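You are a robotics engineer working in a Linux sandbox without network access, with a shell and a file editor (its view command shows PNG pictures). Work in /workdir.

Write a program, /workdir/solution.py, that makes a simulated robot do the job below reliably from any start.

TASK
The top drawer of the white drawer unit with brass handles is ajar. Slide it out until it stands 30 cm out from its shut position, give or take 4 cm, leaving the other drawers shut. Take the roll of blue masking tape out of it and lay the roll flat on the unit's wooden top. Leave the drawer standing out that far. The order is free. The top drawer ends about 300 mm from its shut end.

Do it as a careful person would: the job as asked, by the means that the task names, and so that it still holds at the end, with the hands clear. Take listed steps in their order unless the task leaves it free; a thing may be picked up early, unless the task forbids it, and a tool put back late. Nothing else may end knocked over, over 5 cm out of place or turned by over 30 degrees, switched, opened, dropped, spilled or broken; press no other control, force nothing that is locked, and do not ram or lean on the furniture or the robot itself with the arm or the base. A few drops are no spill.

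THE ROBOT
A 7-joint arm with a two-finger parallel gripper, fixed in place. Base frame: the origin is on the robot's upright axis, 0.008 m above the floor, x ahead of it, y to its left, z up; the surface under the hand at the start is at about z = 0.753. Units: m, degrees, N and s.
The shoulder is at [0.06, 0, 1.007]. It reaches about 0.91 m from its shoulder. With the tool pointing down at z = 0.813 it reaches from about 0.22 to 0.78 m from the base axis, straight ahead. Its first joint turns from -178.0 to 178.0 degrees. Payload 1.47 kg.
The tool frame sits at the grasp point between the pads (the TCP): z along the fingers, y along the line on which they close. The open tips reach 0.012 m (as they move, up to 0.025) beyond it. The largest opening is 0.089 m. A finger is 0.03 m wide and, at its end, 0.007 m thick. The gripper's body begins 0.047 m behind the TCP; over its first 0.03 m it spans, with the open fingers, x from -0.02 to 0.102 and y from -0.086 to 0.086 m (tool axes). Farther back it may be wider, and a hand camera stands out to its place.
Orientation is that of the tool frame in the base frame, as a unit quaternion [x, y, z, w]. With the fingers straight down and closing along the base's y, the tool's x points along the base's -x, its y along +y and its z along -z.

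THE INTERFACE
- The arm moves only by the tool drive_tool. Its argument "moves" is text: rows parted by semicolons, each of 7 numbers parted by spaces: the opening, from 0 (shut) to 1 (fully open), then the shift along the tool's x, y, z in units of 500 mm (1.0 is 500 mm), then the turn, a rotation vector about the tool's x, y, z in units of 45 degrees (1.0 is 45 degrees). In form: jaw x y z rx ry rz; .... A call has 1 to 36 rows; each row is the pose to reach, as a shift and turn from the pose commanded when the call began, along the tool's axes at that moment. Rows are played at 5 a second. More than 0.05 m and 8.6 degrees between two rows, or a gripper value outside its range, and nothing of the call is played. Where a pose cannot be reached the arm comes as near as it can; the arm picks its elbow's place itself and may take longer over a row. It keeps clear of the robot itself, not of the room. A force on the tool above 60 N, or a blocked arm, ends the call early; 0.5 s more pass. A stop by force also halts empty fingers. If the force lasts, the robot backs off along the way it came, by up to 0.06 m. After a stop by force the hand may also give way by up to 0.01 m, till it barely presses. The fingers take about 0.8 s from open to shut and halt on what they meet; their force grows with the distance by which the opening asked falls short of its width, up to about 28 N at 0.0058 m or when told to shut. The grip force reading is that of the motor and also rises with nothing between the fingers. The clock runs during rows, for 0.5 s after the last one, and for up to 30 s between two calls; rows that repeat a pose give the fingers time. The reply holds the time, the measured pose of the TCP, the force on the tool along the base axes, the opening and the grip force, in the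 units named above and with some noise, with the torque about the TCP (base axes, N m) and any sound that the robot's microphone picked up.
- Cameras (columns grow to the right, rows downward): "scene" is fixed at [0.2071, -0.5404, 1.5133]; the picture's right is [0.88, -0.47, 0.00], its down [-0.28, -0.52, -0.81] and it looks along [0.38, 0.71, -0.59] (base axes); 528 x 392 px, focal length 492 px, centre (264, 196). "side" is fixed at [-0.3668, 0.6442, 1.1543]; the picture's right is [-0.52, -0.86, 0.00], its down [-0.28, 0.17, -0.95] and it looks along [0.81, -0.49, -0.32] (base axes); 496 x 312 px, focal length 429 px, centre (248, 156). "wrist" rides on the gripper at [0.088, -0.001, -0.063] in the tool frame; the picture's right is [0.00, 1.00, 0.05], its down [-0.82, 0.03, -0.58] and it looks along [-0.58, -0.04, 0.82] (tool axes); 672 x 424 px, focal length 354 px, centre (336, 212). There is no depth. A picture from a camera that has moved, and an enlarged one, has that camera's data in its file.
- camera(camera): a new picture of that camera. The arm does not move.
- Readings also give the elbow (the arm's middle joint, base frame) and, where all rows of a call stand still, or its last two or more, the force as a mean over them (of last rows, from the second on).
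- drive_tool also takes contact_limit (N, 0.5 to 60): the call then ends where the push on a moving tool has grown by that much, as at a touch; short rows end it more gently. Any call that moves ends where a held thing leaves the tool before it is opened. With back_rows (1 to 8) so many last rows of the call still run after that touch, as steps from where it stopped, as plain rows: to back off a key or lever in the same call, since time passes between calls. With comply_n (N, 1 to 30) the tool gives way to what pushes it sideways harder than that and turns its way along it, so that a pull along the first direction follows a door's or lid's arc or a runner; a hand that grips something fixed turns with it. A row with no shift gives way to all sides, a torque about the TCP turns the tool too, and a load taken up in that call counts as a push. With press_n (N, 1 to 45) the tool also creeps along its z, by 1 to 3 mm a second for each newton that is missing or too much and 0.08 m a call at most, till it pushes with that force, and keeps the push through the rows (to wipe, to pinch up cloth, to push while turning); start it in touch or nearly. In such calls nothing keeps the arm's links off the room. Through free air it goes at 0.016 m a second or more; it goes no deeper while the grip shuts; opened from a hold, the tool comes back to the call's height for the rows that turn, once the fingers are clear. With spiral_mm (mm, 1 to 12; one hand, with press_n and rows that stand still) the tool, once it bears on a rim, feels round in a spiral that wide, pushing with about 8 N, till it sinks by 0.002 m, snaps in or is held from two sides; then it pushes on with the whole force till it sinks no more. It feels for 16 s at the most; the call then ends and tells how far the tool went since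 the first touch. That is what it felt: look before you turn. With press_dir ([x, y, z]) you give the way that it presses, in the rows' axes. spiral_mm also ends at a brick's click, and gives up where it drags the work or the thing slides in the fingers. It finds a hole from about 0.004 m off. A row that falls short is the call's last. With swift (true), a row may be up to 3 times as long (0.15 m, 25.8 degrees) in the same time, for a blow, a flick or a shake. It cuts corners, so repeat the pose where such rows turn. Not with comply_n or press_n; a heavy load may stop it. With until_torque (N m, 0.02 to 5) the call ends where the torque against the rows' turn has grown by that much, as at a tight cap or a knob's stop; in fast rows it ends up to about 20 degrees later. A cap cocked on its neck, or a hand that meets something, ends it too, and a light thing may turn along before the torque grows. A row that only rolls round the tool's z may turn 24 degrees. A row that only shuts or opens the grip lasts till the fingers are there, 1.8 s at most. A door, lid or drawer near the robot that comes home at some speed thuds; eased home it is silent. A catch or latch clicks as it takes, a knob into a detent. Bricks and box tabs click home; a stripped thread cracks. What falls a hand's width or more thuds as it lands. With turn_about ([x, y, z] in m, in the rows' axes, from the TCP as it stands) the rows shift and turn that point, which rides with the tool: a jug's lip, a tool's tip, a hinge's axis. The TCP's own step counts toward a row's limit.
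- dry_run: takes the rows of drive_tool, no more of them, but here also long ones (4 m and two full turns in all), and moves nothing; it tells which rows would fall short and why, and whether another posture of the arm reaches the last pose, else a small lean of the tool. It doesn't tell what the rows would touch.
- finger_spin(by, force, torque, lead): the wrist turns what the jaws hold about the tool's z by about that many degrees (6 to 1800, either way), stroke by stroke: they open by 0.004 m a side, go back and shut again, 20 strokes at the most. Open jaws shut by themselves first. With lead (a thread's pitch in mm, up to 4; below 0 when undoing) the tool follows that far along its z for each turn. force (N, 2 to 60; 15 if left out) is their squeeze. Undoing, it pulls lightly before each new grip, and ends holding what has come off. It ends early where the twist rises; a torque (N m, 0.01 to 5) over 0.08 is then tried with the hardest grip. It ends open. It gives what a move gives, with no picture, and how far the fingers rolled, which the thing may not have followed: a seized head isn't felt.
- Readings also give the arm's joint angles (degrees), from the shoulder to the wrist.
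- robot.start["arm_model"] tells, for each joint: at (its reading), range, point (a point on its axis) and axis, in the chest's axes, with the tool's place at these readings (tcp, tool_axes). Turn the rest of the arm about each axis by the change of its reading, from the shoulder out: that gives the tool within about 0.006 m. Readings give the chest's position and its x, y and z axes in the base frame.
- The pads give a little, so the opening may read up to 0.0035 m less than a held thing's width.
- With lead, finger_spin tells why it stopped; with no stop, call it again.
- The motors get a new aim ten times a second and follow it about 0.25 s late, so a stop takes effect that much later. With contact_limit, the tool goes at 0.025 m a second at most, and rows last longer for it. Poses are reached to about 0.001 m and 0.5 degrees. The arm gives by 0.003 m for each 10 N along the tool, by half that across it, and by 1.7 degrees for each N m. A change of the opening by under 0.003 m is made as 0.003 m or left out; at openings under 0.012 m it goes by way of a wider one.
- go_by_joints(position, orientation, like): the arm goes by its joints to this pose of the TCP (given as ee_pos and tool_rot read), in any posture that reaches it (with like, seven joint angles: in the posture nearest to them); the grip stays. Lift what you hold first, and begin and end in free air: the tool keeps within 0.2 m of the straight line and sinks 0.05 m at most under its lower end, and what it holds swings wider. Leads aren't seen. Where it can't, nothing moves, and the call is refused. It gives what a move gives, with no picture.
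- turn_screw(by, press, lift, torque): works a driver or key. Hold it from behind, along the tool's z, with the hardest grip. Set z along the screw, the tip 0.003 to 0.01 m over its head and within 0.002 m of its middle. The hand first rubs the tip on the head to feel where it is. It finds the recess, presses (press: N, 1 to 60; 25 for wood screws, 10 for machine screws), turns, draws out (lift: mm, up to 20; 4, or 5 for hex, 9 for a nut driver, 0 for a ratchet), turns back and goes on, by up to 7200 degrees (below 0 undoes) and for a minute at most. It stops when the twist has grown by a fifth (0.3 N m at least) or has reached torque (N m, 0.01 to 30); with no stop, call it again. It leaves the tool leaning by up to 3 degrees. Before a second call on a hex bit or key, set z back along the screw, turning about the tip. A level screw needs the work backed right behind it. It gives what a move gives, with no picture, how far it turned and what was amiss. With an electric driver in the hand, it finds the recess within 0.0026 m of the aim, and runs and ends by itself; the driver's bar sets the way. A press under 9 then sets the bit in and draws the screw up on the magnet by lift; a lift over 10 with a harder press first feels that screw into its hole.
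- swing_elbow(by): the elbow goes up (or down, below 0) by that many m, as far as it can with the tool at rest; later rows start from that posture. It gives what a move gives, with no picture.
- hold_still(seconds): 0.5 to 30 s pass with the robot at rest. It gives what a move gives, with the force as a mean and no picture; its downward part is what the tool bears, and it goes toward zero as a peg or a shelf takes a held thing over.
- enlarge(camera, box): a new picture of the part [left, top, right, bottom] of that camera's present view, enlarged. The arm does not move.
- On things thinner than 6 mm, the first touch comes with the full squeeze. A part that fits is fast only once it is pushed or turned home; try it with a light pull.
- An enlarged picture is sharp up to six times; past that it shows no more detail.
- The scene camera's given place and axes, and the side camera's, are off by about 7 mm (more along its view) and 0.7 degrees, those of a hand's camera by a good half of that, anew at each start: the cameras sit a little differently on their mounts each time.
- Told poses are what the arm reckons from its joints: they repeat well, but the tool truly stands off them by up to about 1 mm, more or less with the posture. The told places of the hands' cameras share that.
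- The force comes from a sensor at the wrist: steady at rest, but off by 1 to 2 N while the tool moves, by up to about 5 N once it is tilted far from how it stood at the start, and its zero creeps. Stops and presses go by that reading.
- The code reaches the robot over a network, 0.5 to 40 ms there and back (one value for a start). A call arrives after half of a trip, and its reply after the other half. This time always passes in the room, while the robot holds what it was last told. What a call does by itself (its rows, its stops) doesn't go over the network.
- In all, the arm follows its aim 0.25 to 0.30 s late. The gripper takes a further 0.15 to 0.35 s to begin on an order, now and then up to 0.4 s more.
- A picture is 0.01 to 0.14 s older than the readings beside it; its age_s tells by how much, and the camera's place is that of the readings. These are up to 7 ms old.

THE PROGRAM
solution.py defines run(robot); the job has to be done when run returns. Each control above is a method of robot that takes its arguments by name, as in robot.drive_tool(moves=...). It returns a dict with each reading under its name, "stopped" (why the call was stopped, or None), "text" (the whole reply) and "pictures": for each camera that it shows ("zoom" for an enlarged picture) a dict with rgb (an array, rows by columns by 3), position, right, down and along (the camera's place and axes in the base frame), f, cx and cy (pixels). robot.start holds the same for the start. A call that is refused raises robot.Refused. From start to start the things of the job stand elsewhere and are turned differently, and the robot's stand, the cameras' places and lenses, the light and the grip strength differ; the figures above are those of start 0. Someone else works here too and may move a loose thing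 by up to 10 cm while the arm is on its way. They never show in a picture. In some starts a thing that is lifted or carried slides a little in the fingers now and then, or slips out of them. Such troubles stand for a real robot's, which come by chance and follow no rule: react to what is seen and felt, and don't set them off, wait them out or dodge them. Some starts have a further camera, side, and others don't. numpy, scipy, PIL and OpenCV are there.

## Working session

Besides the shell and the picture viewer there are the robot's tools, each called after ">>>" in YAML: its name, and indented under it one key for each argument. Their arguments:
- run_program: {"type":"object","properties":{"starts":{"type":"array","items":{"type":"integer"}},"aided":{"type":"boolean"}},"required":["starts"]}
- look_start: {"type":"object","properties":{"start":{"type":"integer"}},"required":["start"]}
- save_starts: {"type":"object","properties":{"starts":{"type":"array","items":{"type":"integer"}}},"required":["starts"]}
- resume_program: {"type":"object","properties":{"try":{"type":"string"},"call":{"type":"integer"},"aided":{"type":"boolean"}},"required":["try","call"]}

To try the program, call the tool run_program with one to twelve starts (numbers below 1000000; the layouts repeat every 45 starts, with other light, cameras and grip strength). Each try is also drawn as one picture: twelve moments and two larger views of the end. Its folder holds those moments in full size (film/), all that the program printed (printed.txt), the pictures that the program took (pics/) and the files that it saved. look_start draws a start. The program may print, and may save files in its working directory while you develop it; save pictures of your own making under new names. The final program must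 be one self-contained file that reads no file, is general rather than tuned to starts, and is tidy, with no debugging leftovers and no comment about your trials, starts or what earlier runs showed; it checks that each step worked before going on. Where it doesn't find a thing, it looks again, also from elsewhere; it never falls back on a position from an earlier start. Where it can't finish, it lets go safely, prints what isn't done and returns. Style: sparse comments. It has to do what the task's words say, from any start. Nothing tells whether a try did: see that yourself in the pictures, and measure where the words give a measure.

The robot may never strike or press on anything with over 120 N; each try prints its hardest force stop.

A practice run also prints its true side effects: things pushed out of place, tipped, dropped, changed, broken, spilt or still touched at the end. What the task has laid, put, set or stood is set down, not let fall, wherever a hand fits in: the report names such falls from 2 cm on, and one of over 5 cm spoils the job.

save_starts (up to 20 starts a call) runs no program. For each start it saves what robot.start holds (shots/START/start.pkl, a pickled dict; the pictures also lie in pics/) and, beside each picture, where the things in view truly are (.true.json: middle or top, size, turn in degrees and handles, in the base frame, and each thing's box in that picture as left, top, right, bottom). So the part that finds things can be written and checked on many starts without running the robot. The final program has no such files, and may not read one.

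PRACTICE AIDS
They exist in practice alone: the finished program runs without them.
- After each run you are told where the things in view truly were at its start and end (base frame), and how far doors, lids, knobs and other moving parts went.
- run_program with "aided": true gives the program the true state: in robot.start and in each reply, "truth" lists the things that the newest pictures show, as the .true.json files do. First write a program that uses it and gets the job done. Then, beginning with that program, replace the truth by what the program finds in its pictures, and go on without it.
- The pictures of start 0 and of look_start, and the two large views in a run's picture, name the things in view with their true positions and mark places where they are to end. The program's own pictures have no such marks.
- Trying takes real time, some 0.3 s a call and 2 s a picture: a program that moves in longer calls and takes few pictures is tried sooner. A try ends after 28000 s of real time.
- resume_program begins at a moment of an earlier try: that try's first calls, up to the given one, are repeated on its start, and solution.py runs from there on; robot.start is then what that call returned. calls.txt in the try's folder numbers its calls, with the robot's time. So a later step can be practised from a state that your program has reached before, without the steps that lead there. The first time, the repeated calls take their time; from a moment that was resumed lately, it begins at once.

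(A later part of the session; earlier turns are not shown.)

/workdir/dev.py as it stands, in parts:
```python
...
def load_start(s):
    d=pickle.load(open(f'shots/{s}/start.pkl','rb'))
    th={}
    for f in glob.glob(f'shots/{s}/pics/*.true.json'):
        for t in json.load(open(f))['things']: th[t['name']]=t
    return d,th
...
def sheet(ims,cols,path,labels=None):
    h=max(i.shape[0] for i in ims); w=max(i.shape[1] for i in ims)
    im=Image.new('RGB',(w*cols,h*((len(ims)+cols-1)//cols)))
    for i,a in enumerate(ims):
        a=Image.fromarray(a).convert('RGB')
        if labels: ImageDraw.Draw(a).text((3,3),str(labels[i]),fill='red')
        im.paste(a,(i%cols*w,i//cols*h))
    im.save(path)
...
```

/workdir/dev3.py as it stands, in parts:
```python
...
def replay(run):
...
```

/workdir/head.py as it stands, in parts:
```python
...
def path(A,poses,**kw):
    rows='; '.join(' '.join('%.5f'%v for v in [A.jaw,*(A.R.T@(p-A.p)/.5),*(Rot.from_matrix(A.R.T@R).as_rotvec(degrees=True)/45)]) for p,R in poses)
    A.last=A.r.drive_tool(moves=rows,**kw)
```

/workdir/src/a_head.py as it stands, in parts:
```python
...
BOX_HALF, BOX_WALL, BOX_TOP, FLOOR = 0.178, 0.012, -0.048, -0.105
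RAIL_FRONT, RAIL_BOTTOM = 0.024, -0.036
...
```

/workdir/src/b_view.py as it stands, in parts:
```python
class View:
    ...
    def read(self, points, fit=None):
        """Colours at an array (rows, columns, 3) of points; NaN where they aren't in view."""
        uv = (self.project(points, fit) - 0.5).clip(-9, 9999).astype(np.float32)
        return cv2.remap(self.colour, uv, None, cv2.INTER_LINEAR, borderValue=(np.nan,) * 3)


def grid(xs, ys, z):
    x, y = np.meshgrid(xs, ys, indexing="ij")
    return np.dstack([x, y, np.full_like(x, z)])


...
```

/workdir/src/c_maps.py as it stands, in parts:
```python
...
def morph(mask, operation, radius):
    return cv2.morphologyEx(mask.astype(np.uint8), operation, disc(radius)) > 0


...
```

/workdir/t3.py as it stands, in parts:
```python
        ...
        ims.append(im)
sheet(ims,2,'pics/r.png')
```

```bash
cd /workdir && cp solution.py good_038_final.py; ls runs/038_start40 runs/038_start40/pics; cat runs/038_start40/calls.txt | cut -c1-200; cat dev3.py; cat trace.py; cat t32.py; cat t8.py
```

```text
runs/038_start40:
calls.txt
film
film.png
pics
printed.txt
solution.py

runs/038_start40/pics:
000_scene.json
000_scene.png
000_side.json
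000_side.png
000_wrist.json
000_wrist.png
008_wrist.json
008_wrist.png
012_wrist.json
012_wrist.png
015_wrist.json
015_wrist.png
019_wrist.json
019_wrist.png
023_wrist.json
023_wrist.png
026_wrist.json
026_wrist.png
043_wrist.json
043_wrist.png
047_wrist.json
047_wrist.png
058_wrist.json
058_wrist.png
1 4.8 s drive_tool
2 5.6 s drive_tool
3 8.1 s drive_tool
4 9.2 s hold_still
5 9.2 s camera
6 12.3 s drive_tool
7 13.3 s hold_still
8 13.4 s camera
9 15.6 s drive_tool
10 16.6 s hold_still
11 16.6 s camera
12 18.8 s drive_tool
13 19.8 s hold_still
14 19.9 s camera
15 23.7 s drive_tool
16 24.7 s hold_still
17 24.8 s camera
18 28.0 s drive_tool
19 29.1 s hold_still
20 29.1 s camera
21 32.2 s drive_tool
22 32.9 s drive_tool
23 34.6 s drive_tool
24 37.0 s drive_tool
25 38.7 s drive_tool
26 42.5 s drive_tool
27 45.4 s drive_tool
28 46.2 s drive_tool
29 48.2 s drive_tool
30 49.1 s drive_tool
31 51.6 s drive_tool
32 52.7 s hold_still
33 52.7 s camera
34 56.5 s drive_tool
35 57.5 s hold_still
36 57.6 s camera
37 61.5 s drive_tool
38 66.4 s drive_tool
39 68.7 s swing_elbow
40 73.0 s drive_tool
41 77.4 s drive_tool
42 78.6 s swing_elbow
43 79.6 s hold_still
44 79.7 s camera
from dev2 import *
import pickle
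class Rb: pass
def replay(run):
    st=pickle.load(open(f'runs/{run}/state.pkl','rb')); fs=sorted(glob.glob(f'runs/{run}/pics/*_wrist.png'))[1:]
    vs=[]
    for f,(pose,w) in zip(fs,st['V']):
        P=loadpic(f); v=View(P,*pose,w); v.rgb=P['rgb']; v.tool=pose; vs.append(v)
    rb=Rb(); rb.start,_=load_start(4); job=Job(rb); job.fit=st['fit']; job.white=st['white']; job.camera=st['camera']
    n=open(f'runs/{run}/log.txt').read().count('search_unit')
    job.views=vs[n:n+5]; job.top=map_top(vs[n:n+4],job.fit)
    return job,vs[n:]


# ---- dev tracing
import functools, pickle, time
np.set_printoptions(precision=3, suppress=True, linewidth=200)
_L = open('log.txt', 'w'); _J = []; _V = []
def _log(*a): print(*a, file=_L, flush=True)
def _wrap(cls, name, after):
    f = getattr(cls, name)
    def g(s, *a, **k):
        t = time.process_time(); r = f(s, *a, **k); after(s, a, k, r, time.process_time() - t); return r
    setattr(cls, name, g)
def _follow(s, a, k, r, t):
    j = _J[0]; R = s.reply
    p = j.pose[0] if j.fit is not None else s.pose[0]
    miss = np.linalg.norm(s.pose[0] - a[0][-1][0])
    _log('   ', R['clock'], p, 'miss %.0f' % (miss * 1000), np.round(R['joint angles']).astype(int), 'F', R['force'], 'w', R['grip_width'], k.get('contact_limit', ''), (R['stopped'] or '')[8:60], 'SHORT' if 'reach' in R['text'] else '')
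def _look(s, a, k, r, t):
    _V.append((s.pose, s.width)); _log('  pic', len(_V)); j = _J[0]
    pickle.dump(dict(V=_V, fit=j.fit, white=j.white, camera=j.camera), open('state.pkl', 'wb'))
_wrap(Job, '__init__', lambda s, a, k, r, t: _J.append(s))
_wrap(Arm, 'follow', _follow); _wrap(Arm, 'look', _look)
for _n in 'find_unit feel_height slide_drawer locate_roll inspect_top lies_well draw_out pick lay set_drawer'.split():
    _wrap(Job, _n, lambda s, a, k, r, t, n=_n: _log(n, r, 'opening %.3f' % s.opening, s.fit if n in ('find_unit', 'feel_height') else ''))
_wrap(Job, 'look_at_drawer', lambda s, a, k, r, t: _log(' seen opening', r[1]))
def _ang(R): return int(round(np.degrees(np.arctan2(R[1, 0], R[0, 0])))), int(round(np.degrees(np.arcsin(R[2, 0]))))
_wrap(Job, 'choose_transfer', lambda s, a, k, r, t: _log('plan', r and (_ang(r[0][-1][1]), _ang(r[1][-1][1]), r[2], 'h %.3f' % (r[1][-2][0][2] - r[1][-1][0][2])), '%.1fs' % t))
_wrap(Planner, 'drag', lambda s, a, k, r, t: _log('dragplan', r and (r[0], r[1][0], r[1][-1])))
def _fn(name, fmt):
    f = globals()[name]
    def g(*a, **k):
        r = f(*a, **k); _log(' ' + name, fmt(r)); return r
    globals()[name] = g
_fn('search_unit', lambda r: (round(float(r[0]), 2), r[1][:4])); _fn('refine_unit', lambda r: (r[0][:4], round(float(r[1]), 2))); _fn('find_roll', lambda r: (r[0], round(float(r[1]), 2)))

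_wrap(Arm, 'unwind_to', lambda s, a, k, r, t: _log('unwound', r, s.joints, s.reply['elbow']))
from dev3 import *
import time
np.set_printoptions(precision=3,suppress=True,linewidth=200)
job,vs=replay('032_start32'); job.opening=.263
roll=np.array([0.104,0.023,-0.105,0.057])
job.floor=map_floor(vs[5:7],job.fit,job.opening,roll)
for op in (.263,.285,.313):
  job.opening=op; P=job.planner()
  for x in (0,.03,.06,.08,.095,.104,.112,.12,.13,.14):
    t=time.time(); r=P.drag(np.r_[x,roll[1:]]); print(op,x,r and (r[0],r[1][0],r[1][-1]),'%.1fs'%(time.time()-t))
from dev import *
import sys
fs=sorted(glob.glob(f'runs/{sys.argv[1]}/pics/*_wrist.png'))[int(sys.argv[2]):int(sys.argv[3])]
sheet([cv2.resize(loadpic(f)['rgb'],(448,283),interpolation=cv2.INTER_AREA) for f in fs],3,'pics/w.png',[os.path.basename(f) for f in fs])
```

View /workdir/runs/038_start40/film.png

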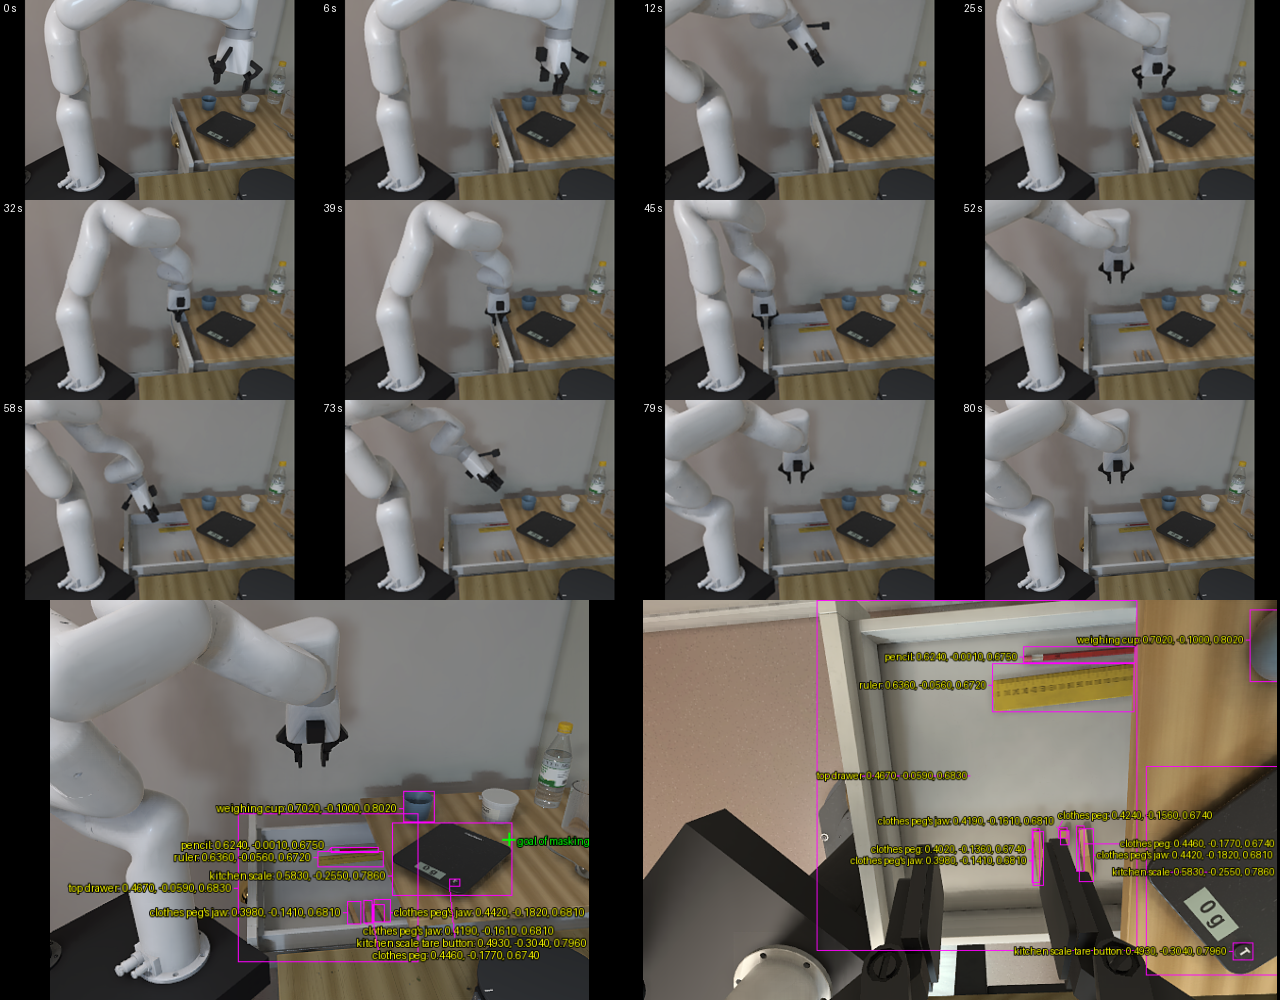

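```bash
cd /workdir && cat dev.py dev2.py | head -120; cat runs/038_start40/pics/047_wrist.json; ls runs | tail -30; cat s.sh
```

```text
import json,glob,pickle,numpy as np,os,cv2
from PIL import Image,ImageDraw
def load_start(s):
    d=pickle.load(open(f'shots/{s}/start.pkl','rb'))
    th={}
    for f in glob.glob(f'shots/{s}/pics/*.true.json'):
        for t in json.load(open(f))['things']: th[t['name']]=t
    return d,th
def true_frame(th):
    t=th['top drawer']; h=np.array(t['handles'][0])
    if 'top of the drawer unit' in th:
        c=np.array(th['top of the drawer unit']['top']); yaw=np.arctan2(c[1]-h[1],c[0]-h[0])
    else:
        yaw=np.arctan2(t['centre'][1]-h[1],t['centre'][0]-h[0]); c=h+[.368*np.cos(yaw),.368*np.sin(yaw),.0825]
    a=np.array([np.cos(yaw),np.sin(yaw),0])
    return c-.29*a,yaw
def loadpic(p):
    P=json.load(open(p.replace('.png','.json'))); P={k:np.array(v) if isinstance(v,list) else v for k,v in P.items()}
    P['rgb']=np.array(Image.open(p).convert('RGB')); return P
def proj(P,X):
    d=np.asarray(X)-P['position']; z=d@P['along']
    return np.stack([P['cx']+P['f']*(d@P['right'])/z,P['cy']+P['f']*(d@P['down'])/z],-1)
def W(O,yaw,q):
    c,s=np.cos(yaw),np.sin(yaw); return O+np.asarray(q)@np.array([[c,s,0],[-s,c,0],[0,0,1]])
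def rect(P,O,yaw,xr,yr,z=0,res=.002):
    xs=np.arange(xr[1],xr[0],-res); ys=np.arange(yr[1],yr[0],-res)
    X,Y=np.meshgrid(xs,ys,indexing='ij')
    uv=proj(P,W(O,yaw,np.stack([X,Y,X*0+z],-1))).astype(np.float32)-.5
    return cv2.remap(P['rgb'],uv[...,0],uv[...,1],cv2.INTER_LINEAR)
def sheet(ims,cols,path,labels=None):
    h=max(i.shape[0] for i in ims); w=max(i.shape[1] for i in ims)
    im=Image.new('RGB',(w*cols,h*((len(ims)+cols-1)//cols)))
    for i,a in enumerate(ims):
        a=Image.fromarray(a).convert('RGB')
        if labels: ImageDraw.Draw(a).text((3,3),str(labels[i]),fill='red')
        im.paste(a,(i%cols*w,i//cols*h))
    im.save(path)
def runs(pats=('008_*','010_*')):
    for r in sorted(sum([glob.glob('runs/'+p) for p in pats],[])):
        s=int(r.split('start')[1]); J=json.load(open(r+'/truth.json'))
        d,th=load_start(s%45); O,yaw=true_frame(th); c,n=np.cos(yaw),np.sin(yaw); M=np.array([[c,n,0],[-n,c,0],[0,0,1]])
        yield r,s,J,O,yaw,M
from dev import *
from scipy.spatial.transform import Rotation
np.set_printoptions(precision=3,suppress=True,linewidth=200)
exec(''.join(open(f).read() for f in sorted(glob.glob('/workdir/src/*.py'))))
def oldviews(r,J,O,yaw):
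    fs=sorted(glob.glob(r+'/pics/*_wrist.png'))[1:]; out=[]
    ax=lambda P:np.array([P['right'],P['down'],P['along']]).T
    P=loadpic(fs[0]); Rm=ax(P).T@attitude(np.degrees(yaw),35); tm=ax(P).T@(W(O,yaw,[-.06,0,.3])-P['position'])
    for i,f in enumerate(fs):
        P=loadpic(f)
        v=View(P,P['position']+ax(P)@tm,ax(P)@Rm,.0445 if i==4 else .089); v.rgb=P['rgb']; out.append(v)
    return out
{"position": [0.3387, 0.083, 0.8546], "right": [0.8469, 0.5315, 0.0163], "down": [0.2438, -0.4154, 0.8764], "along": [0.4726, -0.7381, -0.4815], "f": 353.9, "cx": 336.0, "cy": 212.0, "age_s": 0.045}035_start110
035_start111
035_start135
035_start138
035_start144
035_start167
035_start81
035_start83
036_start111
036_start128
036_start154
036_start155
036_start180
036_start183
036_start212
036_start83
037_start138
037_start180
037_start212
037_start77
038_start300
038_start301
038_start302
038_start303
038_start304
038_start40
038_start41
038_start42
038_start43
038_start44
for d in "$@"; do echo == $d; grep -E '^(plan|locate|inspect|pick False|lay False|dragplan|lies_well False)|SHORT|left the|blocked' $d/log.txt | cut -c1-140; done
```

View /workdir/runs/038_start40/pics/047_wrist.png

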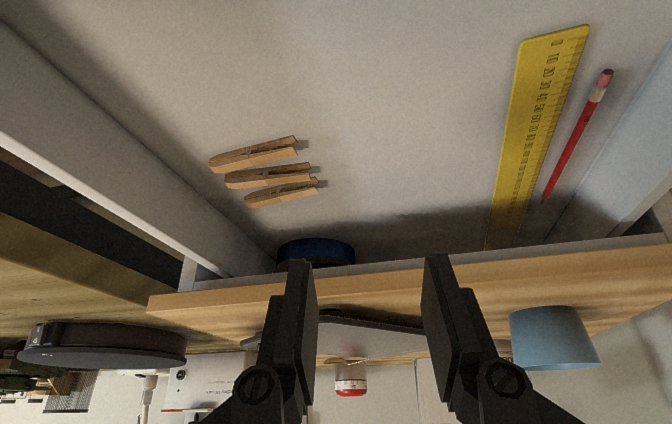

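```bash
cd /workdir && cat src/*.py trace.py > solution.py
```

```text
(no output)
```

>>> run_program:
  starts: [40]
  aided: true

```text
start 40: the program ran to its end; ended at 80 s after 46 calls; force stops 0; side effects: none; picture: runs/039_start40/film.png
truly, at the start (base frame, m): top drawer middle [0.64, -0.221, 0.683], slid to 0.06 (shut 0.0, open 0.475); top of the drawer unit top [0.737, -0.311, 0.777], turned -133.0 degrees; kitchen scale tare button middle [0.493, -0.304, 0.796], slid to -0.0 (shut 0.0, open 0.002); kitchen scale middle [0.583, -0.255, 0.786], turned -94.0 degrees; turntable platter middle [0.355, -0.523, 0.794], turned to 0.0 degrees (shut 0.0, open 360.0); turntable switch middle [0.276, -0.449, 0.778], turned to -7.0 degrees (shut -7.0, open 7.0); display turntable middle [0.352, -0.52, 0.774], turned -133.0 degrees; teaspoon middle [0.728, -0.447, 0.784], turned -127.0 degrees; weighing cup middle [0.702, -0.1, 0.802], turned -133.0 degrees; curing box lid middle [0.563, -0.676, 0.856], turned to -0.0 degrees (shut 0.0, open 105.0); UV key middle [0.479, -0.666, 0.799], slid to -0.0 (shut 0.0, open 0.002); model grit tub lid middle [0.819, -0.251, 0.831], turned -148.0 degrees
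truly, at the end (base frame, m): top drawer middle [0.467, -0.059, 0.683], slid to 0.2967 (shut 0.0, open 0.475); top of the drawer unit top [0.737, -0.311, 0.777], turned -133.0 degrees; clothes peg's jaw middle [0.398, -0.141, 0.681], turned to -0.0 degrees (shut 0.0, open 14.0); weighing cup middle [0.702, -0.1, 0.802], turned -133.0 degrees; clothes peg middle [0.402, -0.136, 0.674], turned -128.0 degrees; clothes peg's jaw middle [0.419, -0.161, 0.681], turned to -0.0 degrees (shut 0.0, open 14.0); clothes peg middle [0.424, -0.156, 0.674], turned -137.0 degrees; kitchen scale middle [0.583, -0.255, 0.786], turned -94.0 degrees; clothes peg's jaw middle [0.442, -0.182, 0.681], turned to -0.0 degrees (shut 0.0, open 14.0); clothes peg middle [0.446, -0.177, 0.674], turned -125.0 degrees; kitchen scale tare button middle [0.493, -0.304, 0.796], slid to -0.0 (shut 0.0, open 0.002); pencil middle [0.624, -0.001, 0.675], turned -43.0 degrees; ruler middle [0.636, -0.056, 0.672], turned -41.0 degrees
truly, parts that move: top drawer slides from 0 (shut) to 475 (open) mm: 60 at the start, 60 to 297.2 on the way, 296.7 at the end; kitchen scale tare button slides from 0 (shut) to 2 (open) mm: -0 at the start, -0 to -0 on the way, -0 at the end; turntable platter turns from 0 (shut) to 360 (open) degrees: 0 at the start, 0 to 0 on the way, 0 at the end; turntable switch turns from -7 (shut) to 7 (open) degrees: -7 at the start, -7 to -7 on the way, -7 at the end; curing box lid turns from 0 (shut) to 105 (open) degrees: -0 at the start, -0 to -0 on the way, -0 at the end; UV key slides from 0 (shut) to 2 (open) mm: -0 at the start, -0 to -0 on the way, -0 at the end; dial turns from 0 (shut) to 355 (open) degrees: 0 at the start, 0 to 0 on the way, 0 at the end; clothes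 peg's jaw turns from 0 (shut) to 14 (open) degrees: -0 at the start, -0 to -0 on the way, -0 at the end
Stopped: the roll lies too far back in the drawer to be reached
Not done: the roll of tape doesn't lie flat on the unit's top.
```

```bash
cd /workdir && tail -32 runs/039_start40/log.txt | cut -c1-200; echo; for r in 033_start32 035_start138 037_start138 035_start144 037_start180; do sh s.sh runs/$r; done
```

```text
  pic 6
    31.7 [-0.044  0.059  0.01 ] miss 25 [-36  22  31 127 -19  36 -38] F [-0.3, 0.3, -0.1] w 0.0 3.0 in row 12: the force on the tool changed by as much  
    32.4 [-0.045  0.06   0.025] miss 1 [-37  20  32 126 -17  38 -39] F [-0.2, 0.2, -0.1] w 0.0   
 refine_unit (array([ 0.525, -0.112,  0.777, -0.755]), 0.93)
feel_height None opening 0.059 [ 0.525 -0.112  0.777 -0.755  0.001 -0.004 -0.009  0.004  0.003  0.     0.059]
    34.1 [-0.043  0.058  0.018] miss 0 [-37  20  32 126 -17  38 -39] F [-0.2, 0.5, -0.3] w 0.0436   
    36.5 [-0.044  0.059 -0.015] miss 1 [-34  25  29 126 -22  34 -36] F [-0.2, 0.1, -0.3] w 0.0436 5.0  
    38.0 [-0.044  0.06  -0.015] miss 0 [-34  25  29 126 -22  34 -36] F [-0.1, -0.3, 0.0] w 0.018   
    41.8 [-0.236  0.059 -0.015] miss 1 [-28   5  42 154  -8  22 -26] F [-1.2, -3.0, 2.3] w 0.018   
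    44.6 [-0.282  0.059 -0.015] miss 4 [-24   0  46 159  -1  21 -24] F [-2.2, -5.1, 2.8] w 0.018 8.0 in row 10: the force on the tool changed by as much  
    45.4 [-0.281  0.059 -0.015] miss 2 [-24   0  46 158  -1  22 -24] F [-7.3, -3.3, 7.5] w 0.018   
    47.8 [-0.281  0.059 -0.015] miss 0 [-24   0  46 158   0  22 -24] F [-0.2, 0.2, -0.2] w 0.04   
    48.7 [-0.28   0.062  0.035] miss 3 [-19 -13  44 157  17  34 -37] F [-0.2, 0.2, -0.2] w 0.04   
slide_drawer None opening 0.296 
    51.1 [-0.148  0.02   0.221] miss 1 [-19 -31   9 144  28  57 -71] F [0.0, -0.1, -0.1] w 0.04   
  pic 7
 seen opening 0.29511121311314814
 find_roll (None, 0.0)
    56.0 [-0.16  -0.     0.059] miss 1 [-25 -18  34 162 -31  24 -91] F [-0.8, -0.3, -0.3] w 0.04   
  pic 8
    61.0 [-0.15  0.    0.12] miss 0 [-28 -18  26 146  10  51 -47] F [0.0, 0.2, -0.2] w 0.04   
 find_roll (array([ 0.152, -0.121, -0.105,  0.056]), 0.82)
locate_roll [ 0.152 -0.121 -0.105  0.056] opening 0.296 
plan None 0.4s
    65.9 [-0.07 -0.    0.12] miss 0 [-74 -59  88 150  20  27  67] F [0.1, 0.1, 0.0] w 0.04   
plan None 0.4s
dragplan None
    73.1 [-0.07  -0.     0.201] miss 1 [-15 -17  25 142 -54  55 112] F [-0.1, 0.2, -0.2] w 0.04 15.0  
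    77.4 [-0.149  0.02   0.219] miss 1 [ 45 -45 -46 145 -20  54 -33] F [-0.2, -0.2, 0.1] w 0.04   
  pic 9
 seen opening 0.29511121311314814
set_drawer None opening 0.296 

== runs/033_start32
locate_roll [ 0.106  0.022 -0.105  0.057] opening 0.262 
plan None 0.4s
dragplan ((-2, 72), array([ 0.054,  0.022, -0.08 ]), array([-0.046,  0.022, -0.08 ]))
locate_roll [ 0.005  0.022 -0.105  0.057] opening 0.262 
plan None 1.4s
dragplan ((-25, 79), array([-0.042,  0.022, -0.08 ]), array([-0.082,  0.002, -0.08 ]))
locate_roll [-0.032  0.003 -0.105  0.057] opening 0.262 
plan ((-50, 35), (15, 35), array([0.346, 0.066, 0.   , 0.057]), 'h 0.055') 1.5s
inspect_top [0.344 0.072 0.001 0.058] opening 0.262 
== runs/035_start138
locate_roll [ 0.142 -0.012 -0.105  0.053] opening 0.300 
locate_roll [ 0.126 -0.012 -0.105  0.053] opening 0.315 
plan None 0.4s
dragplan ((-2, 79), array([ 0.078, -0.012, -0.081]), array([-0.022, -0.012, -0.081]))
locate_roll [ 0.048 -0.014 -0.105  0.053] opening 0.315 
plan None 0.4s
dragplan ((-10, 79), array([ 0.008, -0.014, -0.082]), array([-0.072, -0.014, -0.082]))
locate_roll [-0.032 -0.012 -0.105  0.053] opening 0.315 
plan ((10, 35), (-15, 35), array([ 0.364, -0.162,  0.   ,  0.053]), 'h 0.055') 1.7s
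inspect_top [ 0.367 -0.16   0.002  0.053] opening 0.315 
== runs/037_start138
locate_roll [ 0.142 -0.012 -0.105  0.054] opening 0.300 
locate_roll [ 0.125 -0.012 -0.105  0.053] opening 0.315 
plan None 0.4s
plan None 0.4s
dragplan ((-2, 79), array([ 0.077, -0.012, -0.082]), array([-0.023, -0.012, -0.082]))
locate_roll [ 0.027 -0.013 -0.105  0.053] opening 0.315 
plan None 0.5s
plan None 0.4s
dragplan ((-10, 79), array([-0.013, -0.013, -0.081]), array([-0.073, -0.013, -0.081]))
locate_roll [-0.033 -0.01  -0.105  0.053] opening 0.315 
plan ((0, 35), (-15, 35), array([ 0.364, -0.162,  0.   ,  0.053]), 'h 0.055') 1.8s
inspect_top [ 0.365 -0.161  0.002  0.053] opening 0.315 
== runs/035_start144
locate_roll [ 0.154 -0.027 -0.105  0.054] opening 0.299 
locate_roll [ 0.11  -0.027 -0.105  0.055] opening 0.345 
plan None 0.4s
dragplan ((-10, 79), array([ 0.068, -0.027, -0.081]), array([-0.032, -0.027, -0.081]))
locate_roll [ 0.013 -0.028 -0.105  0.057] opening 0.345 
plan ((0, 45), (-15, 45), array([ 0.262, -0.156,  0.   ,  0.057]), 'h 0.055') 1.0s
inspect_top [ 0.263 -0.156  0.001  0.057] opening 0.345 
== runs/037_start180
locate_roll [ 0.108 -0.078 -0.105  0.056] opening 0.300 
locate_roll [ 0.075 -0.083 -0.105  0.059] opening 0.338 
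plan None 0.4s
plan None 0.4s
dragplan ((-10, 79), array([ 0.029, -0.083, -0.079]), array([-0.071, -0.043, -0.079]))
locate_roll [-0.023 -0.044 -0.105  0.061] opening 0.338 
plan ((0, 35), (-30, 35), array([ 0.352, -0.168,  0.   ,  0.061]), 'h 0.095') 0.6s
inspect_top [ 0.353 -0.166  0.002  0.061] opening 0.338 
```

```bash
cd /workdir && cp good_038_final.py solution.py
ls runs | grep 034; tail -60 runs/034*/solution.py; python - <<'E'
from dev import *
for s in (0,3,4,9):
    d,th=load_start(s)
    for k in ('top drawer','ruler','pencil','masking tape','clothes peg'):
        if k in th: print(s,{a:b for a,b in th[k].items() if a in('name','size')})
E
```

```text
034_start32

import numpy as np
from scipy.spatial.transform import Rotation as Rot
FIT=np.array([0.4935626372029895, -0.15853375002550227, 0.7758829509073649, -0.7886583724926328])
def run(robot):
    np.set_printoptions(precision=4,suppress=True,linewidth=200)
    Z=Rot.from_euler('z',FIT[3]).as_matrix(); W=lambda p:FIT[:3]+Z@np.array(p); C=np.array([-.015,0,.025])
    last=[robot.start]
    def pose(): return np.array(last[0]['ee_pos']),Rot.from_quat(last[0]['tool_rot']).as_matrix()
    def go(x,z,L):
        R1=Z@Rot.from_euler("ZY",[-2,-L],degrees=True).as_matrix()@np.diag([1.,-1,-1]); p1=W((x,.022,z))-R1@C
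        p,R=pose(); d=R.T@(p1-p); rv=Rot.from_matrix(R.T@R1).as_rotvec(degrees=True); n=8
        last[0]=r=robot.drive_tool(moves='; '.join(' '.join('%.5f'%v for v in [0,*(d*k/n/.5),*(rv*k/n/45)]) for k in range(1,n+1)),contact_limit=4)
        p,R=pose(); t=[t for t in r.get('truth',[]) if t['name']=='top drawer']
        print(x,z,L,Z.T@(p+R@C-FIT[:3]),np.degrees(np.arcsin(R[2,0])).round(2),r['force'],(r['stopped'] or '')[:60],t and t[0]['centre'])
    P=robot.camera(camera='scene')['pictures']['scene']
    def zoom():
        d=W((-.22,.03,0))-P['position']; z=d@P['along']; x=P['cx']+P['f']*d@P['right']/z; y=P['cy']+P['f']*d@P['down']/z; r=P['f']*.12/z
        robot.enlarge(camera='scene',box=[int(x-r),int(y-r),int(x+r),int(y+r)])
    zoom()
    for L in (72,74,76,78,79):
        go(.054,-.077,L); go(.04,-.077,L); robot.camera(camera='scene'); go(.054,-.077,L)
        if L in (76,79): zoom()
0 {'name': 'top drawer'}
3 {'name': 'top drawer'}
4 {'name': 'top drawer'}
9 {'name': 'top drawer'}
```

View /workdir/runs/038_start40/pics/043_wrist.png

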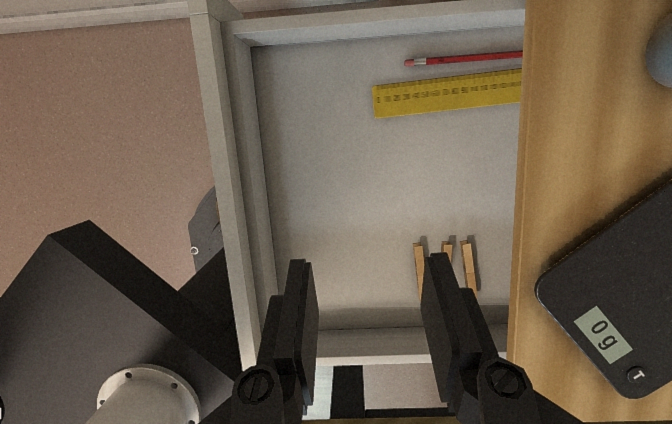

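```bash
cd /workdir && cat > t40.py <<'E'
from dev3 import *
import re
ims=[];lab=[]
for r in sorted(glob.glob('runs/03[5679]_*'))+sorted(glob.glob('runs/02[79]_*'))[:13]:
    run=os.path.basename(r); job,vs=replay(run)
    op=float(re.search(r'slide_drawer None opening (\S+)',open(r+'/log.txt').read()).group(1))
    pts=grid(np.arange(RAIL_FRONT+BOX_WALL-op,0,.002),np.arange(-BOX_HALF,BOX_HALF,.002),FLOOR+.003)
    l,w,g=(vs[5].read(pts,job.fit)-job.white).transpose(2,0,1)
    m=morph(morph((w>.6)&(g>.2),cv2.MORPH_CLOSE,2),cv2.MORPH_OPEN,5)
    print(run,op,m.sum(),np.percentile(w[m],[5,50]).round(2),np.percentile(g[m],[5,50]).round(2),np.nanpercentile(g[~morph(m,cv2.MORPH_DILATE,3)],99.8).round(2))
    ims.append(np.dstack([m*255,((w>.6)&(g>.2))*255,np.nan_to_num(w*200).clip(0,255)]).astype(np.uint8)); lab.append(run)
sheet(ims,7,'pics/r.png',lab)
E
python t40.py; python - <<'E'
import json,glob
for f in sorted(glob.glob('/workdir/runs/0*/truth.json'))[:12]:
    J=json.load(open(f)); s=json.dumps(J)
    i=s.find('"name": "ruler"')
    print(f[14:26],s[i:i+200] if i>0 else None)
i=s.find('"name": "top drawer"'); print(s[i:i+400])
E
```

```text
035_start104 0.3 1736 [0.75 0.85] [0.25 0.3 ] 0.08
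035_start109 0.3 960 [0.81 0.89] [0.23 0.26] 0.08
035_start110 0.301 1344 [0.82 0.92] [0.24 0.27] 0.09
035_start111 0.3 1438 [0.77 0.89] [0.24 0.3 ] 0.08
035_start135 0.299 853 [0.84 1.04] [0.27 0.36] 0.1
035_start138 0.3 1603 [0.74 0.88] [0.24 0.3 ] 0.05
035_start144 0.299 804 [0.77 0.98] [0.27 0.37] 0.02
035_start167 0.265 899 [0.88 0.96] [0.25 0.29] 0.03
035_start81 0.301 1611 [0.77 0.83] [0.23 0.25] 0.09
035_start83 0.286 872 [0.76 0.9 ] [0.25 0.31] 0.12
036_start111 0.3 1442 [0.77 0.89] [0.25 0.3 ] 0.08
036_start128 0.284 886 [0.77 0.99] [0.26 0.36] 0.07
036_start154 0.301 1010 [0.87 1.07] [0.3 0.4] 0.06
036_start155 0.3 1477 [0.82 1.05] [0.3  0.41] 0.09
036_start180 0.299 832 [0.78 0.86] [0.24 0.28] 0.09
036_start183 0.301 1610 [0.79 1.03] [0.27 0.37] 0.07
036_start212 0.261 927 [0.83 1.01] [0.31 0.38] 0.09
036_start83 0.286 884 [0.76 0.91] [0.26 0.32] 0.12
037_start138 0.3 1597 [0.73 0.88] [0.24 0.3 ] 0.05
037_start180 0.3 819 [0.78 0.86] [0.25 0.28] 0.09
037_start212 0.26 956 [0.74 1.02] [0.26 0.39] 0.1
037_start77 0.267 934 [0.93 1.07] [0.35 0.41] 0.06
039_start40 0.296 1039 [0.82 1.02] [0.28 0.38] 0.03
027_start1 0.301 1561 [0.86 1.06] [0.24 0.31] 0.05
027_start21 0.3 1484 [0.77 0.95] [0.27 0.36] 0.1
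027_start22 0.301 1217 [0.85 1.04] [0.25 0.33] 0.08
027_start23 0.3 1206 [0.75 1.07] [0.25 0.38] 0.1
027_start24 0.3 1069 [0.97 1.25] [0.33 0.46] 0.12
005_start1/t "name": "ruler", "centre": [0.684, 0.414, 0.679], "size": [0.318, 0.035, 0.003], "yaw": 5.0, "tilt": 0, "foot_top_z": [0.677, 0.68]}, "lid": {"name": "lid", "centre": [0.951, 0.476, 0.993], "size": [0
005_start6/t None
006_start6/t None
007_start6/t "name": "ruler", "centre": [0.558, 0.322, 0.67], "size": [0.295, 0.032, 0.003], "yaw": -13.0, "tilt": 0, "foot_top_z": [0.669, 0.672]}}, "log": [{"truth": [{"name": "top drawer", "centre": [0.655, 0.2
008_start45/ "name": "ruler", "centre": [0.558, 0.338, 0.666], "size": [0.317, 0.035, 0.003], "yaw": 27.0, "tilt": 0, "foot_top_z": [0.665, 0.668]}}, "log": [{"truth": [{"name": "top drawer", "centre": [0.67, 0.25
008_start48/ "name": "ruler", "centre": [0.419, 0.439, 0.681], "size": [0.33, 0.036, 0.003], "yaw": 3.0, "tilt": 0, "foot_top_z": [0.68, 0.683]}, "clothes peg": {"name": "clothes peg", "centre": [0.394, 0.231, 0.6
008_start49/ "name": "ruler", "centre": [0.467, 0.351, 0.664], "size": [0.322, 0.035, 0.003], "yaw": -1.0, "tilt": 0, "foot_top_z": [0.663, 0.666]}}, "log": [{"truth": [{"name": "top drawer", "centre": [0.637, 0.2
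008_start50/ "name": "ruler", "centre": [0.428, 0.296, 0.682], "size": [0.303, 0.033, 0.003], "yaw": 27.0, "tilt": 0, "foot_top_z": [0.68, 0.683]}, "masking tape": {"name": "masking tape", "centre": [0.428, 0.173,
008_start52/ "name": "ruler", "centre": [0.621, -0.198, 0.68], "size": [0.326, 0.035, 0.003], "yaw": -52.0, "tilt": 0, "foot_top_z": [0.679, 0.682]}}, "log": [{"truth": [{"name": "top drawer", "centre": [0.61, -0.
008_start54/ "name": "ruler", "centre": [0.563, 0.317, 0.673], "size": [0.318, 0.035, 0.003], "yaw": 25.0, "tilt": 0, "foot_top_z": [0.672, 0.674]}}, "log": [{"truth": [{"name": "top drawer", "centre": [0.671, 0.2
008_start55/ "name": "ruler", "centre": [0.577, 0.304, 0.67], "size": [0.288, 0.031, 0.003], "yaw": 15.0, "tilt": 0, "foot_top_z": [0.669, 0.671]}}, "log": [{"truth": [{"name": "top drawer", "centre": [0.71, 0.219
008_start62/ "name": "ruler", "centre": [0.633, -0.057, 0.676], "size": [0.315, 0.034, 0.003], "yaw": -41.0, "tilt": 0, "foot_top_z": [0.675, 0.678]}, "clothes peg": {"name": "clothes peg", "centre": [0.389, -0.12
"name": "top drawer", "centre": [0.526, -0.11, 0.687], "handles": [[0.349, 0.045, 0.698]], "moves": "slides", "axis": [-0.75, 0.66, 0.0], "now": 0.3019, "shut_open": [0.0, 0.475]}, "top of the drawer unit": {"name": "top of the drawer unit", "top": [0.808, -0.357, 0.781], "size": [0.44, 0.54], "yaw": -131.0}, "turntable switch": {"name": "turntable switch", "centre": [0.352, -0.509, 0.782], "handlTraceback (most recent call last):
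  File "/workdir/t40.py", line 10, in <module>
    print(run,op,m.sum(),np.percentile(w[m],[5,50]).round(2),np.percentile(g[m],[5,50]).round(2),np.nanpercentile(g[~morph(m,cv2.MORPH_DILATE,3)],99.8).round(2))
                         ~~~~~~~~~~~~~^^^^^^^^^^^^^
    return _quantile_unchecked(
        a, q, axis, out, overwrite_input, method, keepdims, weights)
    return _ureduce(a,
                    func=_quantile_ureduce_func,
    ...<5 lines>...
                    overwrite_input=overwrite_input,
                    method=method)
    r = func(a, **kwargs)
    result = _quantile(arr,
                       quantiles=q,
    ...<2 lines>...
                       out=out,
                       weights=wgt)
    slices_having_nans = np.isnan(arr[-1, ...])
                                  ~~~^^^^^^^^^
IndexError: index -1 is out of bounds for axis 0 with size 0
```

View /workdir/pics/r.png

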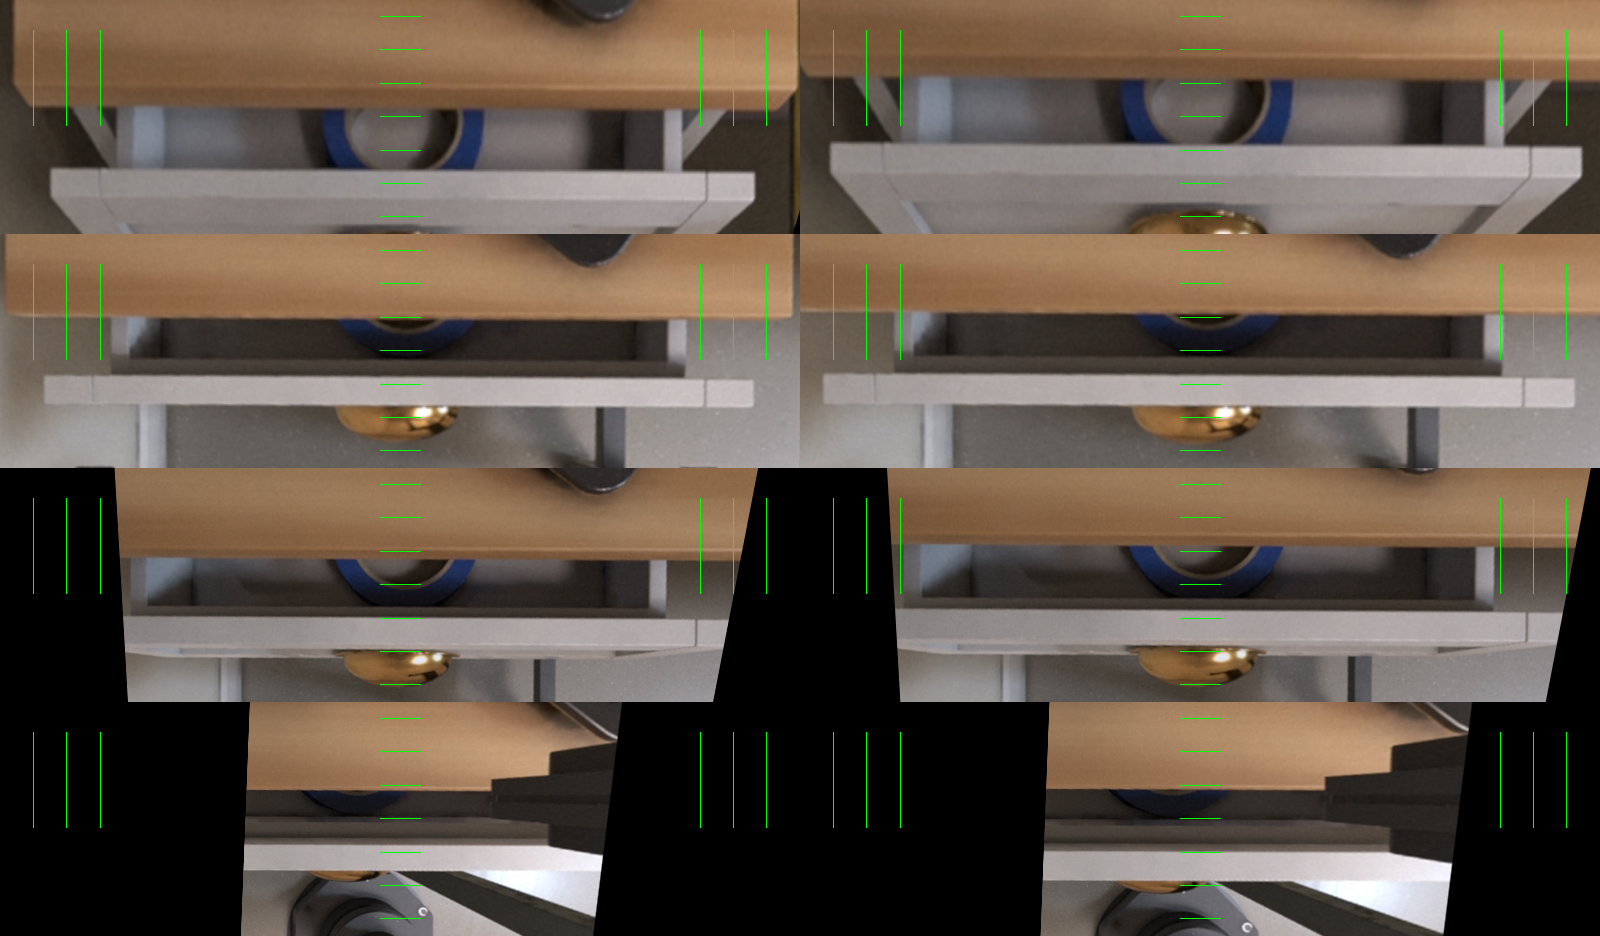

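```bash
cd /workdir && sed -i 's/(w>.6)&(g>.2)/(w>.5)\&(g>.13)/g; s/^    print(run,op,m.sum()/    m.any() and print(run,op,m.sum()/; s#pics/r.png#pics/r40.png#' t40.py && python t40.py | tail -12; grep -n "floor\|0015\|\.56" runs/011*/solution.py | head -20; head -c 2500 runs/011*/printed.txt
```

```text
027_start21 0.3 1524 [0.7  0.95] [0.24 0.36] 0.1
027_start22 0.301 1279 [0.72 1.04] [0.2  0.33] 0.08
027_start23 0.3 1216 [0.74 1.07] [0.25 0.38] 0.1
027_start24 0.3 1113 [0.85 1.24] [0.3  0.45] 0.12
027_start25 0.3 1566 [0.65 0.72] [0.16 0.19] 0.05
027_start26 0.3 584 [0.79 0.91] [0.21 0.27] 0.04
027_start27 0.299 1024 [0.62 0.82] [0.17 0.26] 0.06
027_start28 0.3 1719 [0.65 1.05] [0.23 0.42] 0.12
027_start29 0.3 1234 [0.7  0.96] [0.19 0.29] 0.04
029_start10 0.3 848 [0.67 0.87] [0.22 0.31] 0.05
029_start11 0.299 1370 [0.73 0.97] [0.24 0.35] 0.09
029_start16 0.299 846 [0.68 0.97] [0.22 0.34] 0.03
59:    A.go(W(g[0],g[1],.06),down(yaw+psi),jaw=.56)
61:    A.go(W(*g+Z*.015),contact_limit=3,step=.002); print('floor',U(A.p))
62:    A.go(A.p+Z*.0015); home=A.p,A.R
76:    A.go(jaw=.56); A.go(A.p+Z*.14)
go [0.3   0.325 0.845] 22.1 [0.3009, 0.3248, 0.8452] F [0.0, 0.0, 0.1] g 0.0888 0.1 [61.8, -4.6, -0.9, 147.7, -44.0, 34.2, -77.2] elb 1.303 None []
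go [0.274 0.431 0.845] 27.8 [0.2742, 0.4314, 0.8453] F [-0.1, -0.1, -0.1] g 0.0501 0.1 [69.8, 12.1, -6.4, 123.5, 2.2, 44.9, 58.9] elb 1.283 None []
go [0.274 0.431 0.72 ] 29.3 [0.2742, 0.432, 0.7196] F [0.2, 0.2, 0.1] g 0.0501 0.0 [70.2, 28.8, -6.2, 124.9, 7.1, 27.1, 55.3] elb 1.239 None []
go [0.274 0.431 0.695] 32.1 [0.2745, 0.4325, 0.7036] F [-0.3, -0.8, 1.7] g 0.0501 0.1 [69.7, 31.3, -5.6, 124.4, 7.5, 25.0, 55.0] elb 1.23 stopped in row 11: the force on the tool changed by as much as was asked; the commanded pose now lies on the row's line, as far along as the tool got []
floor [-0.1775  0.1094 -0.0814]
go [0.274 0.432 0.705] 32.9 [0.2748, 0.4313, 0.7044] F [0.1, 0.0, 0.0] g 0.0501 0.1 [69.7, 31.0, -5.7, 124.6, 7.4, 25.1, 55.0] elb 1.2311 None []
go [0.275 0.431 0.704] 34.7 [0.2746, 0.4323, 0.7051] F [-0.1, 0.1, 0.0] g 0.0361 27.1 [69.7, 31.0, -5.6, 124.6, 7.5, 25.0, 54.9] elb 1.2311 None []
go [0.275 0.432 0.74 ] 36.3 [0.274, 0.4313, 0.7401] F [-0.1, 0.1, -0.2] g 0.0361 27.5 [70.3, 25.6, -6.5, 125.5, 6.3, 29.5, 55.8] elb 1.2491 None []
{'name': 'ruler', 'centre': [0.42, 0.439, 0.716], 'size': [0.33, 0.036, 0.003], 'yaw': 3.0, 'tilt': 0, 'foot_top_z': [0.714, 0.717]}
go [0.257 0.43  0.82 ] 38.0 [0.2564, 0.4299, 0.82] F [-0.1, 0.2, -0.3] g 0.0 2.1 [62.4, 18.0, -1.8, 119.0, 16.2, 52.2, 46.9] elb 1.2688 stopped in row 6: the held thing left the tool; the commanded pose is now the measured one []
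go [0.314 0.311 0.815] 40.4 [0.3138, 0.3111, 0.8151] F [-0.1, 0.0, 0.0] g 0.0 20.2 [53.3, 8.8, -6.8, 132.6, 13.6, 49.9, 32.4] elb 1.2891 None []
go [0.33  0.312 0.827] 42.2 [0.3305, 0.3122, 0.8264] F [0.1, 0.0, 0.1] g 0.0 19.9 [49.6, 14.3, -7.4, 122.8, 17.2, 62.1, 26.9] elb 1.2782 None []
{'name': 'ruler', 'centre': [0.391, 0.433, 0.681], 'size': [0.33, 0.036, 0.003], 'yaw': 8.0, 'tilt': 0, 'foot_top_z': [0.68, 0.683]}
go [0.171 0.3   0.827] 49.0 [0.1722, 0.3006, 0.8264] F [0.0, 0.1, 0.1] g 0.0 20.0 [57.3, -4.4, 1.8, 147.1, 22.9, 52.9, 38.1] elb 1.3031 None []
{'name': 'ruler', 'centre': [0.391, 0.433, 0.681], 'size': [0.33, 0.036, 0.003], 'yaw': 8.0, 'tilt': 0, 'foot_top_z': [0.68, 0.683]} [ 0.1395 -0.0146 -0.093 ]
go [0.168 0.3   0.826] 50.0 [0.1684, 0.2994, 0.8259] F [-0.1, 0.1, -0.1] g 0.0 19.7 [58.4, -8.2, 4.3, 151.1, 19.4, 47.3, 43.6] elb 1.3041 None []
go [0.257 0.43  0.82 ] 52.7 [0.2575, 0.43, 0.8199] F [-0.2, 
```

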